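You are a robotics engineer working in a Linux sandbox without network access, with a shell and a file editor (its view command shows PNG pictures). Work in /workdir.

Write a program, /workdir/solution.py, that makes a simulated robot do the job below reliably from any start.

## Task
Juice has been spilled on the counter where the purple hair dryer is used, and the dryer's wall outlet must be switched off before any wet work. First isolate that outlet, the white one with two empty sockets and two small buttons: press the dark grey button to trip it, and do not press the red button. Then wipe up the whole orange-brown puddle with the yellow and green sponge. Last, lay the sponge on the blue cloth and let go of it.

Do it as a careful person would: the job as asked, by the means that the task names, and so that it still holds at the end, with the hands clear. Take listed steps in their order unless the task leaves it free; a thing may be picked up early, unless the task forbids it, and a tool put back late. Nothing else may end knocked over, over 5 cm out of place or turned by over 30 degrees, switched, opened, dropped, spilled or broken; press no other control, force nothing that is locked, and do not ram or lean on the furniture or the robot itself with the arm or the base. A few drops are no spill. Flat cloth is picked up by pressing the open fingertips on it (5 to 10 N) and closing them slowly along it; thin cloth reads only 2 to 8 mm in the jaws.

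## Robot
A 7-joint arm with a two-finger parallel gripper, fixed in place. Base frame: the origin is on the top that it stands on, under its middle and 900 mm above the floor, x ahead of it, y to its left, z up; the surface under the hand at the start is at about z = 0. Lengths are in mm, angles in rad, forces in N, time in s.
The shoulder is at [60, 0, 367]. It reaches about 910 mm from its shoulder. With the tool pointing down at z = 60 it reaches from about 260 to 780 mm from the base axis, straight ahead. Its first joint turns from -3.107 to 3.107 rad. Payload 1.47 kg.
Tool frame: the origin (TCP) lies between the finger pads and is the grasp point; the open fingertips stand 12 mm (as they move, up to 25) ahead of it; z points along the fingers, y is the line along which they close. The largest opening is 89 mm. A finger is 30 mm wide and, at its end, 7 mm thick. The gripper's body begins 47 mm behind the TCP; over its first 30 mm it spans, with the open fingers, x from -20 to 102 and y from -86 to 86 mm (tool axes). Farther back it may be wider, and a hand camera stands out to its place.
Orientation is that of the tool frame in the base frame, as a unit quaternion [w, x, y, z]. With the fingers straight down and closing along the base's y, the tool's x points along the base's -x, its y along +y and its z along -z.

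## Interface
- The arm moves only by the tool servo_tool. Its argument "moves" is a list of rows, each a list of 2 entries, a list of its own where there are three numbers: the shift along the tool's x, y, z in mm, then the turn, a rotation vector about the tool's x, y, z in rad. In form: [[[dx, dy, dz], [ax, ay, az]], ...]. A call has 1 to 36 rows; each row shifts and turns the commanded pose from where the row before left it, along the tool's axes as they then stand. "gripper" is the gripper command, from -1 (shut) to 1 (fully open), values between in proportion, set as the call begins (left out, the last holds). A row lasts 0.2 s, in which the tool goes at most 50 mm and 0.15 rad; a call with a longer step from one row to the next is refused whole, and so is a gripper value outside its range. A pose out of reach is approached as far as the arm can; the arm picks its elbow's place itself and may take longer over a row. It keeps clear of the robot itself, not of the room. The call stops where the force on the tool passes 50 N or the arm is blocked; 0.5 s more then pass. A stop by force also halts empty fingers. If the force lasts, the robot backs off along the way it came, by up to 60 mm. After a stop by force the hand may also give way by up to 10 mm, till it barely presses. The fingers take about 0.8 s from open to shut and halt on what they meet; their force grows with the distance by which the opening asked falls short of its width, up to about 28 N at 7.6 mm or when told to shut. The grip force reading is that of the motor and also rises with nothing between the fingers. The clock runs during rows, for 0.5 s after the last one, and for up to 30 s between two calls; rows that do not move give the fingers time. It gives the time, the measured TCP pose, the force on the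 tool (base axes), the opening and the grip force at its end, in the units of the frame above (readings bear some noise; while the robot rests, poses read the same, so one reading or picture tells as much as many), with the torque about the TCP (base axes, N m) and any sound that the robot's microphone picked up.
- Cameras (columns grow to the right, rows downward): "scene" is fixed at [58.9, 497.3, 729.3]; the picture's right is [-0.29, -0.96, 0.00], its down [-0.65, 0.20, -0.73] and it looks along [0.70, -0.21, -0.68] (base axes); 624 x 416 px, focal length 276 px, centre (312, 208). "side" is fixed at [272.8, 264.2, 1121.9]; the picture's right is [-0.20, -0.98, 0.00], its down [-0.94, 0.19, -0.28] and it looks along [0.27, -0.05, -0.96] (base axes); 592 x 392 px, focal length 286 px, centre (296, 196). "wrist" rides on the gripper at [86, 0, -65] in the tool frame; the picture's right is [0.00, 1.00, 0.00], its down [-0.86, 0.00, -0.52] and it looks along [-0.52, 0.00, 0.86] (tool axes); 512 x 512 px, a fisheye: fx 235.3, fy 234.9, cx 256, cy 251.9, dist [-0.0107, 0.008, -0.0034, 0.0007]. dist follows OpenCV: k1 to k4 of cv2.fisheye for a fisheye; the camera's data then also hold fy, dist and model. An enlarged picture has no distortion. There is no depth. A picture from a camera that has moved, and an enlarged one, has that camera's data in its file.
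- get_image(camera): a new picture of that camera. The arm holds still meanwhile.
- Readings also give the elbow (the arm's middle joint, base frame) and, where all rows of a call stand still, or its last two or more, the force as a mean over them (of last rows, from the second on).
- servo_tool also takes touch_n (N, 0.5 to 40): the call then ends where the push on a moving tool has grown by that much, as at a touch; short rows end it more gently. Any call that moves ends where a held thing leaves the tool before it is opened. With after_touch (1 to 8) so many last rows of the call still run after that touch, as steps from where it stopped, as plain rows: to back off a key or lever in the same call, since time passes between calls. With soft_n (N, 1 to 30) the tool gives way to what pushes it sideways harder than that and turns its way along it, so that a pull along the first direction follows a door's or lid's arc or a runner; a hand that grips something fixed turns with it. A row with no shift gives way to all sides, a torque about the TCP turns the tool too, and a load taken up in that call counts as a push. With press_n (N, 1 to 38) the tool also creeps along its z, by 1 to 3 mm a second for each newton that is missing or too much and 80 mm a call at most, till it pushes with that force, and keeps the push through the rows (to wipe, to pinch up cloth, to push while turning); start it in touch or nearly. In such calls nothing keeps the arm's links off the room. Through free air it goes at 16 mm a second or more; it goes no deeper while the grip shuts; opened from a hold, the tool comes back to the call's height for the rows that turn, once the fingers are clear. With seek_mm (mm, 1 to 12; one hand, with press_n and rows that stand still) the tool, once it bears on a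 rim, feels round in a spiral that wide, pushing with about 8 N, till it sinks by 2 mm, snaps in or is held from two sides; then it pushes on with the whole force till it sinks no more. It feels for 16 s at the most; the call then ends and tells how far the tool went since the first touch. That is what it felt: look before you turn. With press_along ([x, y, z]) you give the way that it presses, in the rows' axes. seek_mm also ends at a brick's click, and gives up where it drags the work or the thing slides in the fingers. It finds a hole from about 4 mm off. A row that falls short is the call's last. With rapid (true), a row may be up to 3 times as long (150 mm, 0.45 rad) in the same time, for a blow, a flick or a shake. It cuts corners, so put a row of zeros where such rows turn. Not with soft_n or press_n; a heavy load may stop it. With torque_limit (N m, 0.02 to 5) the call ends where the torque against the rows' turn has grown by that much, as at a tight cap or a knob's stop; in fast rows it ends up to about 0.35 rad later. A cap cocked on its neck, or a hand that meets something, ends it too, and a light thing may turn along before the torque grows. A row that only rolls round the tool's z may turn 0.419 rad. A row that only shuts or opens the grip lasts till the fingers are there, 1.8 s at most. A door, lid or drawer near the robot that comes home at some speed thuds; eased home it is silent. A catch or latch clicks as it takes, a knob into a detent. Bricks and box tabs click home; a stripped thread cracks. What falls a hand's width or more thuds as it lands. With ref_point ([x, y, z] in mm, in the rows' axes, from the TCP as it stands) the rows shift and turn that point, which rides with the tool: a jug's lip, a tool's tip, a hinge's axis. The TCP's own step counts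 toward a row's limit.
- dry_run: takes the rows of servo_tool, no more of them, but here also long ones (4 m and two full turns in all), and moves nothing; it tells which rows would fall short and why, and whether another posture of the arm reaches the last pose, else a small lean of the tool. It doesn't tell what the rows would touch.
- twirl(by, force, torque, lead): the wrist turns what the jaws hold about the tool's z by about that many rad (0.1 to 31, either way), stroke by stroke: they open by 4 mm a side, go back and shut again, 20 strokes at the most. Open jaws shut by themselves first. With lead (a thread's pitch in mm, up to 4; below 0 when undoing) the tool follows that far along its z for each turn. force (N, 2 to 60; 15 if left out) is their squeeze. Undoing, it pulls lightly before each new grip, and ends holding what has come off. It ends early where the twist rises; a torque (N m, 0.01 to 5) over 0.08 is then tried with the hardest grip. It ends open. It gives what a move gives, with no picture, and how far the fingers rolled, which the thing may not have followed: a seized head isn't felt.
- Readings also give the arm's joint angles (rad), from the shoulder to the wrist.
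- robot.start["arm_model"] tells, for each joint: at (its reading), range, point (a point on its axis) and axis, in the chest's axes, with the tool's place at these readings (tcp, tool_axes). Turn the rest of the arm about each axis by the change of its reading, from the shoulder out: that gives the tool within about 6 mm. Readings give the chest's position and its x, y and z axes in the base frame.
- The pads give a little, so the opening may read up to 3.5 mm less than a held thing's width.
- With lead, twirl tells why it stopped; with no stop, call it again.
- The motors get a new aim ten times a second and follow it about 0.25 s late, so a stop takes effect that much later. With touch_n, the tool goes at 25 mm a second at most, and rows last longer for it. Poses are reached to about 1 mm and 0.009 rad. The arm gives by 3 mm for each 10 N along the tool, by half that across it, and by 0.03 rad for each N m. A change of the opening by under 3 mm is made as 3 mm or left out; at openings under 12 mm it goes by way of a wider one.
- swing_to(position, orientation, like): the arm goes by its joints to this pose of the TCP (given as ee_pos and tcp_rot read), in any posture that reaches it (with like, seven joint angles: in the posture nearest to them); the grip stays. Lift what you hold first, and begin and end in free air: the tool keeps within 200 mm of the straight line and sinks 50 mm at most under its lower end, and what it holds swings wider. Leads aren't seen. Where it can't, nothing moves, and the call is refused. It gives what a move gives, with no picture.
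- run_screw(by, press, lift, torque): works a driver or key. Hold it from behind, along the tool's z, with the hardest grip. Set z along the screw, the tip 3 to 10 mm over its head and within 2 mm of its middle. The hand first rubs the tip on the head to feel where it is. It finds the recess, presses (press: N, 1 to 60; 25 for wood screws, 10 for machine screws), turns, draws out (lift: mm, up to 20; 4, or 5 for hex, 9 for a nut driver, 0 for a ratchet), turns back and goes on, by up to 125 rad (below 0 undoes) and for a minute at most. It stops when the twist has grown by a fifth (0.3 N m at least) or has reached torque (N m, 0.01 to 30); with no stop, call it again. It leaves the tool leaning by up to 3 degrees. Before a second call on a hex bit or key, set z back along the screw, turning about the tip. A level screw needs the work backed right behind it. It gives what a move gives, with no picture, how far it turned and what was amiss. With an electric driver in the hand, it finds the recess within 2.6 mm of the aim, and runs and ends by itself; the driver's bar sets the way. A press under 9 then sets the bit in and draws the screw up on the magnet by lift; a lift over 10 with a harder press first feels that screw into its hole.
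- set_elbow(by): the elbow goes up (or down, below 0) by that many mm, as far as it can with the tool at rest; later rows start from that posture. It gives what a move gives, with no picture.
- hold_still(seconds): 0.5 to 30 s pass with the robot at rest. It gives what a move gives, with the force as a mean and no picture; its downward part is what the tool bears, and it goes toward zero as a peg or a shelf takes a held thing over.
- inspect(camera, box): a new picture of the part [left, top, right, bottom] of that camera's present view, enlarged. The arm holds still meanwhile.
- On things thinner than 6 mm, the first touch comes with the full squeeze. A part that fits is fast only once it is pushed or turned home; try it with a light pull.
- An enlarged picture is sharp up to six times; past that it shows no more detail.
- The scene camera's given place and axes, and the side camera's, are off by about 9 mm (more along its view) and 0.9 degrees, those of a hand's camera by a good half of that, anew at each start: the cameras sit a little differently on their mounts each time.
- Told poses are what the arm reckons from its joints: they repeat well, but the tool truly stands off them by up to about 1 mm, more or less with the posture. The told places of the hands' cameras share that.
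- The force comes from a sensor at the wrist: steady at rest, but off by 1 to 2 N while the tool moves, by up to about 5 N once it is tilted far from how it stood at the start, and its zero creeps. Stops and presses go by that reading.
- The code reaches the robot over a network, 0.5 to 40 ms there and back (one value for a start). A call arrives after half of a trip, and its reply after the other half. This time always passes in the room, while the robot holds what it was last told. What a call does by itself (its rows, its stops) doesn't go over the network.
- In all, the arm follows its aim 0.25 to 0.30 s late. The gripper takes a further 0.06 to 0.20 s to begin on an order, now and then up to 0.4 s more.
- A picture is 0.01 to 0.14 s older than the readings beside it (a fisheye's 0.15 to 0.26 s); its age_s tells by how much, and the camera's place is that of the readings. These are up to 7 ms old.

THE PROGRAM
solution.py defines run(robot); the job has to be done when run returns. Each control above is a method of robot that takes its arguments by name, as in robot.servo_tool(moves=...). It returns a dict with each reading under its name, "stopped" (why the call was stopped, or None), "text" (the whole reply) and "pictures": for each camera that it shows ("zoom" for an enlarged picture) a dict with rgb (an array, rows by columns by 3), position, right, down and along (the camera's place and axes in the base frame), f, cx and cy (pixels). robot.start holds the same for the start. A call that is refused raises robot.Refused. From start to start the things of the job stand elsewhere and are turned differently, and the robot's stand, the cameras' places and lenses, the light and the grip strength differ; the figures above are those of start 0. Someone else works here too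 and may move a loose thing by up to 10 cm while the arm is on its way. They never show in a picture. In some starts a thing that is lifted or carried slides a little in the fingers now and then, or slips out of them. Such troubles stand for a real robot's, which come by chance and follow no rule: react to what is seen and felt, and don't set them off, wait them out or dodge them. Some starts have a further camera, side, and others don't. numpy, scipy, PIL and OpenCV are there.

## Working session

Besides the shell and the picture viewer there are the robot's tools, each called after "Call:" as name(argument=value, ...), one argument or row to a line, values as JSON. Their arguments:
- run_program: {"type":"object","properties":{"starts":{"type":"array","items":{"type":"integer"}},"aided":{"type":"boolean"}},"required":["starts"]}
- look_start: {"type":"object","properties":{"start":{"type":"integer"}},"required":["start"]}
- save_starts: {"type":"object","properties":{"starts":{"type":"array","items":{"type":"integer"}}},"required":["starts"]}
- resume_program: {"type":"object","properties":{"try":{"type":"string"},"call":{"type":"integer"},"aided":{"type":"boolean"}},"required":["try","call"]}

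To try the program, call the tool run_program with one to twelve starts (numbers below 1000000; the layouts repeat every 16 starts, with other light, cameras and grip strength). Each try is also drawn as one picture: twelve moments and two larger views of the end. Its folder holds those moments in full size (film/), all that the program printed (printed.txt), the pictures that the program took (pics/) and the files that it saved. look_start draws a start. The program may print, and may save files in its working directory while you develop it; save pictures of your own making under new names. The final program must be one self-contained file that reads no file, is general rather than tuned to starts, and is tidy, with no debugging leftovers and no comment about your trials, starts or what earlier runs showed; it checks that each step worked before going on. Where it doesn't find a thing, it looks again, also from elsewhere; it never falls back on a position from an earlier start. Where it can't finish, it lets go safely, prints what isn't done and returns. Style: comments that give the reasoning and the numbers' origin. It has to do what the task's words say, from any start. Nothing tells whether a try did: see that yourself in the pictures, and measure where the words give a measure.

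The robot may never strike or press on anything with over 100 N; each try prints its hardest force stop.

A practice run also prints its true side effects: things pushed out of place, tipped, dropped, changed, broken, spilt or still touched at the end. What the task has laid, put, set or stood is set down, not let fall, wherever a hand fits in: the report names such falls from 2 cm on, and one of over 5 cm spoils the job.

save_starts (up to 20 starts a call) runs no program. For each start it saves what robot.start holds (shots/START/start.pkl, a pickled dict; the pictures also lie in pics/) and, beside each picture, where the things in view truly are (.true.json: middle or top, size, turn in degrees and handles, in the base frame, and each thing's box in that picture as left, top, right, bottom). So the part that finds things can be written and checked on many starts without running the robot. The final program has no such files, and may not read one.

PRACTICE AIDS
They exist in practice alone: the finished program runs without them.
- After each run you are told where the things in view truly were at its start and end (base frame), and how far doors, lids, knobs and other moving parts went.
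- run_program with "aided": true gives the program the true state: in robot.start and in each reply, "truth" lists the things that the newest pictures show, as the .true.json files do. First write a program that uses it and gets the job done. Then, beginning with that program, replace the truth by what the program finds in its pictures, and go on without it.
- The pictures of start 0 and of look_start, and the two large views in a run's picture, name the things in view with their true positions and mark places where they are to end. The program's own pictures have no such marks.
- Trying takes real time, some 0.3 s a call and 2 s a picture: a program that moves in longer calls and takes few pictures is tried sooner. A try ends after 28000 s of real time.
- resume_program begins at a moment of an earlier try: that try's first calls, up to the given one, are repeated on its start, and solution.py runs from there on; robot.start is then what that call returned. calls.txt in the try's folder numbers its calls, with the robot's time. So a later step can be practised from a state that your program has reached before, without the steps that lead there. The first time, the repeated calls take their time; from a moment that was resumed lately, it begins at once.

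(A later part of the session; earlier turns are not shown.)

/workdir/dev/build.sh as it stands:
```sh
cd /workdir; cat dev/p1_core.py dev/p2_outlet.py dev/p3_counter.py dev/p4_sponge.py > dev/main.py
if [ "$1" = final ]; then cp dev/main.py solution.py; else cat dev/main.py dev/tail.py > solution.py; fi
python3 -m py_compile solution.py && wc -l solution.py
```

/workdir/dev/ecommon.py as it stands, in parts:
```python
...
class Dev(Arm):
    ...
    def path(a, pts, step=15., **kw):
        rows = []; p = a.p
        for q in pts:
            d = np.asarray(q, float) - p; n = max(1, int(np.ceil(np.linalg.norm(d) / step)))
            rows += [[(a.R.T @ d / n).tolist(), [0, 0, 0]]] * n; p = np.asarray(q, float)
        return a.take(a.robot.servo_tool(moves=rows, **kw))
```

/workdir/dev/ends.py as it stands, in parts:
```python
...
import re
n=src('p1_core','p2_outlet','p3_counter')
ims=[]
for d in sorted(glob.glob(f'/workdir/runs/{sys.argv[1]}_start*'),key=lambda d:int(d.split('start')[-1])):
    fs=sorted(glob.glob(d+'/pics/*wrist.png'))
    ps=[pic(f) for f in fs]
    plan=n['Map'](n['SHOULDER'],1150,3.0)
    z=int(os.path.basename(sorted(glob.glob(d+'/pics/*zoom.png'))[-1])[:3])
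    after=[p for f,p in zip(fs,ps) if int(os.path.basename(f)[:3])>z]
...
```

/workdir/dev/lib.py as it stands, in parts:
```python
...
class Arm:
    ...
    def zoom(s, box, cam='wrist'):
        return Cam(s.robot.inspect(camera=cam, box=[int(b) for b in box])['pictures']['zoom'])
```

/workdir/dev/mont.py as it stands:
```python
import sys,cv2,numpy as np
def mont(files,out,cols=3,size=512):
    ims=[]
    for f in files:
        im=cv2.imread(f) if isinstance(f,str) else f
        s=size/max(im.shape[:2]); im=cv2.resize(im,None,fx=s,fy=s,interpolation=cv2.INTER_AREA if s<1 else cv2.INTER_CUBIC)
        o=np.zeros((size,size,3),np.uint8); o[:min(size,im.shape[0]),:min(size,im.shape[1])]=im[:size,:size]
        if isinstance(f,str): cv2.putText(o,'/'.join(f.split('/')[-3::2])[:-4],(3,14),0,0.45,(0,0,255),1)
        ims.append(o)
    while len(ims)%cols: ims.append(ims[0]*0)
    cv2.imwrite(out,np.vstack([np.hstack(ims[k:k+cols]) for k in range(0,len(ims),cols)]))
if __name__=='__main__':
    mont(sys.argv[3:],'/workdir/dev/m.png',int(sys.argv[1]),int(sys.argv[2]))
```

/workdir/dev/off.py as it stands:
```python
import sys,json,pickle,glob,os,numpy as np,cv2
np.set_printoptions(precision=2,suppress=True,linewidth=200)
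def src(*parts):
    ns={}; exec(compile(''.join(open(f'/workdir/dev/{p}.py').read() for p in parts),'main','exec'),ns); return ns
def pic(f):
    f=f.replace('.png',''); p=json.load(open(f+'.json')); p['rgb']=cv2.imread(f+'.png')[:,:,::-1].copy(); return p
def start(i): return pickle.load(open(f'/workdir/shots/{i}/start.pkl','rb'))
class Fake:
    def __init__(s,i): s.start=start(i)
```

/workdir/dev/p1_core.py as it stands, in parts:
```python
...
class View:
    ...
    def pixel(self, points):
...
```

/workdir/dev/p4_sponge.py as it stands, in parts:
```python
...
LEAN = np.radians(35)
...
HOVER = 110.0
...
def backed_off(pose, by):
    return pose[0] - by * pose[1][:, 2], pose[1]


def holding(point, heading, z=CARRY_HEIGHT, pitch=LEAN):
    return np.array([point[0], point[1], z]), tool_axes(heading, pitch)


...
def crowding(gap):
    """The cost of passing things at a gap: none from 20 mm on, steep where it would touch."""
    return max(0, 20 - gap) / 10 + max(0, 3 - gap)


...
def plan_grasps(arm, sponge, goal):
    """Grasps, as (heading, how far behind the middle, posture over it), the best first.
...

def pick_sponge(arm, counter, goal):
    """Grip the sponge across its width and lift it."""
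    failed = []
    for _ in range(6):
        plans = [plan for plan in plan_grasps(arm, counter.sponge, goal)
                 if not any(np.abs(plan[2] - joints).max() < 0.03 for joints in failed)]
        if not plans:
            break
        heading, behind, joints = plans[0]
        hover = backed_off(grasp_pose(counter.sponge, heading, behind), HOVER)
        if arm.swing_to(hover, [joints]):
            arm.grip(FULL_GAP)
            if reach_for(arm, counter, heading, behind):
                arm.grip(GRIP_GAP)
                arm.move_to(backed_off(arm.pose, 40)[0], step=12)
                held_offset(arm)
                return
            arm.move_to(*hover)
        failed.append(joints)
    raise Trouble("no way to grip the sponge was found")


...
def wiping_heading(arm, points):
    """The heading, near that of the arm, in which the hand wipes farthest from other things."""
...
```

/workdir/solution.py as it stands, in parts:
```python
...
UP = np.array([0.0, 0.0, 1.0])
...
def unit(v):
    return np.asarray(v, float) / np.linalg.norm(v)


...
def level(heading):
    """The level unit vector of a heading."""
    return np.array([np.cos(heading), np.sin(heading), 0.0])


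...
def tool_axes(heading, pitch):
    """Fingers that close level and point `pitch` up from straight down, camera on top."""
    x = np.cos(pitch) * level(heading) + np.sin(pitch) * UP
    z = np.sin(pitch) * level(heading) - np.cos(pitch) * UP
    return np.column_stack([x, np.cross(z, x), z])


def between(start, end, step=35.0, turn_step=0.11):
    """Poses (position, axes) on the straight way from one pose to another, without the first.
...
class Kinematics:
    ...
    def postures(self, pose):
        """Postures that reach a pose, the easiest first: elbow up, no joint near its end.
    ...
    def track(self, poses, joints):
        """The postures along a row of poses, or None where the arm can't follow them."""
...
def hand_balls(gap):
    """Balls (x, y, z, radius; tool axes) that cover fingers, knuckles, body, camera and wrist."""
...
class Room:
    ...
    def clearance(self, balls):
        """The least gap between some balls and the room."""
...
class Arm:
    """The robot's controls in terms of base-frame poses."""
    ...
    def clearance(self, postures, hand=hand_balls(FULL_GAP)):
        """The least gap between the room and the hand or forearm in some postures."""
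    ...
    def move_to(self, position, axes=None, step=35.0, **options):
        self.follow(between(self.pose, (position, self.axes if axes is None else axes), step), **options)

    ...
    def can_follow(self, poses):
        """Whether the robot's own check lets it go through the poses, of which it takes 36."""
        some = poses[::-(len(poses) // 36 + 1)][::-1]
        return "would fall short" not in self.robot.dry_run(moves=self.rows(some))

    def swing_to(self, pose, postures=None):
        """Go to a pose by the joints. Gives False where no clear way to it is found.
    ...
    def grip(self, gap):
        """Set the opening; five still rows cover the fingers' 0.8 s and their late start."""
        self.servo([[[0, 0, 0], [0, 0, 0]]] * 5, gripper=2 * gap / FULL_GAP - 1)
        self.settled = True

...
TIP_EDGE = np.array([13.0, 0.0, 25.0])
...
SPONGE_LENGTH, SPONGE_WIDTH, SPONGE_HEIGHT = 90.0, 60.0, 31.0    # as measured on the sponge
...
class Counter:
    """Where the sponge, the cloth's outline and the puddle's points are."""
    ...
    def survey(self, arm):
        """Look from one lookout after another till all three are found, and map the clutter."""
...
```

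View /workdir/dev/m.png

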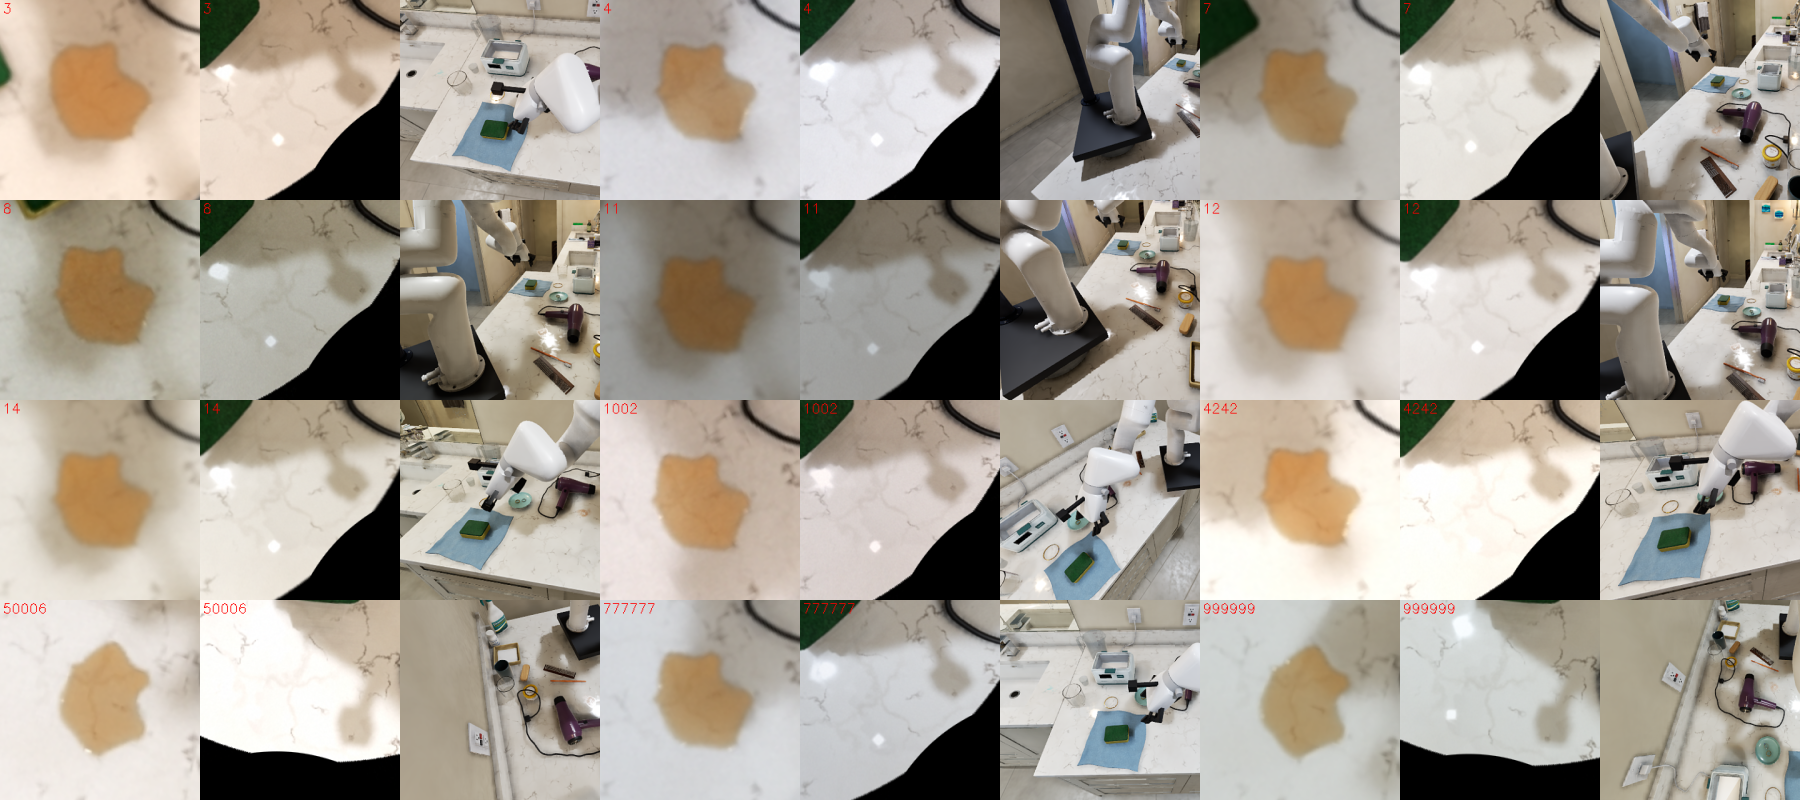

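```bash
cd /workdir && sh dev/build.sh final >/dev/null && cp solution.py dev/good_011.py && python3 - <<'EOF'
p='dev/p4_sponge.py'; s=open(p).read()
a=s.index('def pick_sponge'); 
s=s[:a]+'''def drag_sponge(arm, sponge, shift):
    """Draw the sponge along the counter by pressing the shut fingertips 9 mm into its top."""
    plans, hand = [], hand_balls(0)
    for heading, aside in itertools.product(np.arange(12) * np.pi / 6, (0, -20, 20)):
        axes = tool_axes(heading, LEAN)
        spot = sponge.centre + aside * level(sponge.heading) + (SPONGE_HEIGHT - 9) * UP
        press = spot - axes @ (TIP_EDGE * [-1, 1, 1]), axes
        end = press[0] + shift, axes
        corners = [backed_off(press, HOVER), backed_off(press, 25), press, end, backed_off(end, HOVER)]
        poses = [pose for a, b in zip(corners, corners[1:]) for pose in between(a, b, step=20)]
        for joints in arm.kinematics.postures(corners[0])[:2]:
            way = arm.kinematics.track(poses, joints)
            if way:
                cost = crowding(arm.clearance(way, hand)) + max(map(arm.kinematics.strain, way))
                plans.append((cost + abs(aside) / 20, joints, corners, poses))
    arm.grip(0)
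    for cost, joints, corners, poses in sorted(plans, key=lambda plan: plan[0])[:5]:
        if cost < 12 and arm.swing_to(corners[0], [joints]) and arm.can_follow(poses):
            for corner, step in zip(corners[1:], (25, 5, 6, 20)):
                arm.move_to(*corner, step=step)
            return True
    return False


'''+s[a:]
open(p,'w').write(s)
EOF
cat > dev/x_drag.py <<'EOF'

def run(robot):
    arm, counter = Arm(robot), Counter()
    arm.room.wall = np.array([700., -150, 207]), level(-np.pi/4)
    arm.grip(0)
    mv = Arm.move_to
    def logged(self, *a, **k):
        mv(self, *a, **k); print('   ', self.reading['ee_pos'], self.reading['wrist_force'], self.joints.round(1).tolist())
    Arm.move_to = logged
    for shift in ([-25, -70, 0], None):
        counter.survey(arm)
        s = counter.sponge
        heading = wiping_heading(arm, counter.puddle)
        print('sponge', s.centre.round(), round(np.degrees(s.heading)), round(s.length), round(s.width), 'plans', len(plan_grasps(arm, s, holding(counter.puddle.mean(0), heading))))
        if shift is None: shift = 70 * unit(counter.puddle.mean(0) - s.centre)
        print(drag_sponge(arm, s, np.array(shift, float)))
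    counter.survey(arm); s = counter.sponge
    print('sponge', s.centre.round(), round(np.degrees(s.heading)), round(s.length), round(s.width), 'plans', len(plan_grasps(arm, s, holding(counter.puddle.mean(0), heading))))
EOF
sh dev/build.sh && cat dev/x_drag.py >> solution.py
```

```text
1238 solution.py
```

Call:
run_program(
  starts=[9],
)

```text
start 9: the program ran to its end; ended at 76 s after 54 calls; force stops 0; side effects: sponge was laid on the spill, not wiped over it; picture: runs/012_start9/film.png
truly, at the start (base frame, mm): sponge middle [201.0, 213.0, 16.0]; blue cleaning cloth middle [516.0, 545.0, 3.0], its own corners [[532.0, 715.0, 9.0], [351.0, 568.0, 3.0], [502.0, 386.0, 5.0], [678.0, 531.0, 4.0]], 100% lying open; dryer switch middle [454.0, 125.0, 57.0], slid to -0.0 (shut 0.0, open 12.0)
truly, at the end (base frame, mm): outlet test button middle [693.0, -142.0, 207.0], slid to -0.0 (shut 0.0, open 2.0); sponge middle [216.0, 194.0, 16.0]; blue cleaning cloth middle [516.0, 545.0, 3.0], its own corners [[532.0, 715.0, 9.0], [351.0, 568.0, 3.0], [502.0, 386.0, 5.0], [678.0, 531.0, 4.0]], 100% lying open
truly, parts that move: dryer switch slides from 0 (shut) to 12 (open) mm: -0 at the start, -0 to -0 on the way, -0 at the end; outlet test button slides from 0 (shut) to 2 (open) mm: -0 at the start, -0 to -0 on the way, -0 at the end; outlet reset button slides from 0 (shut) to 2 (open) mm: -0 at the start, -0 to -0 on the way, -0 at the end
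sponge [198. 217.   0.] 94 90 60 plans 6
    [214.4, 207.8, 69.4] [-0.2, 0.0, -0.2] [0.4, 0.7, -0.1, 2.3, -2.4, -0.7, 0.1]
    [202.1, 215.2, 51.9] [1.8, -1.1, 3.9] [0.4, 0.7, -0.0, 2.3, -2.3, -0.7, 0.1]
    [175.3, 146.0, 49.8] [0.7, 2.4, 4.5] [0.2, 0.7, -0.1, 2.5, -2.4, -0.6, -0.1]
    [230.2, 112.2, 139.5] [0.1, 0.0, -0.2] [0.3, 0.5, -0.3, 2.4, -2.6, -0.9, 0.1]
True
sponge [168. 151.   0.] 95 90 61 plans 0
    [185.2, 150.2, 69.9] [0.3, -0.1, -0.4] [0.7, 0.2, -0.1, 2.8, 0.5, 0.8, -3.0]
    [173.4, 153.1, 52.3] [2.2, -0.4, 2.7] [0.6, 0.3, 0.0, 2.8, 0.6, 0.7, -3.0]
    [215.4, 201.1, 49.0] [-1.1, -2.1, 4.8] [0.6, 0.4, 0.0, 2.6, 0.5, 0.8, -3.0]
    [284.4, 203.2, 139.3] [0.4, -0.2, -0.4] [0.6, 0.2, -0.0, 2.4, 0.3, 1.1, -2.9]
True
sponge [211. 199.   0.] 90 90 60 plans 6
```

```bash
cd /workdir && cat > dev/t25.py <<'EOF'
import sys; sys.path.insert(0,'/workdir/dev')
from off import *
from mont import mont
n=src('p1_core','p2_outlet','p3_counter'); ims=[]
for d in sorted(glob.glob('/workdir/runs/01[01]_start*')):
    z=int(os.path.basename(sorted(glob.glob(d+'/pics/*zoom.png'))[-1])[:3])
    fs=[f for f in sorted(glob.glob(d+'/pics/*wrist.png')) if int(os.path.basename(f)[:3])>z]
    p=pic(fs[3]); v=n['View'](p); im=(np.clip(p['rgb']/255.,0,1)**0.6*255).astype(np.uint8)[:,:,::-1].copy()
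    P=n['Room'].PLATE
    for zz in (68,100):
        c=np.array([[P[0,0],P[0,1],zz],[P[1,0],P[0,1],zz],[P[1,0],P[1,1],zz],[P[0,0],P[1,1],zz],[P[0,0],P[0,1],zz]])
        pts=np.vstack([np.linspace(a,b,20) for a,b in zip(c,c[1:])])
        for q in v.pixel(pts).astype(int): cv2.circle(im,tuple(q.tolist()),1,(0,255,255),-1)
    im=im[200:440,60:452].copy(); cv2.putText(im,d.split('start')[-1],(3,20),0,0.7,(0,0,255),2); ims.append(im)
while len(ims)%4: ims.append(im*0)
cv2.imwrite('/workdir/dev/m.png',np.vstack([np.hstack(ims[k:k+4]) for k in range(0,len(ims),4)]))
EOF
python3 dev/t25.py
```

```text
(no output)
```

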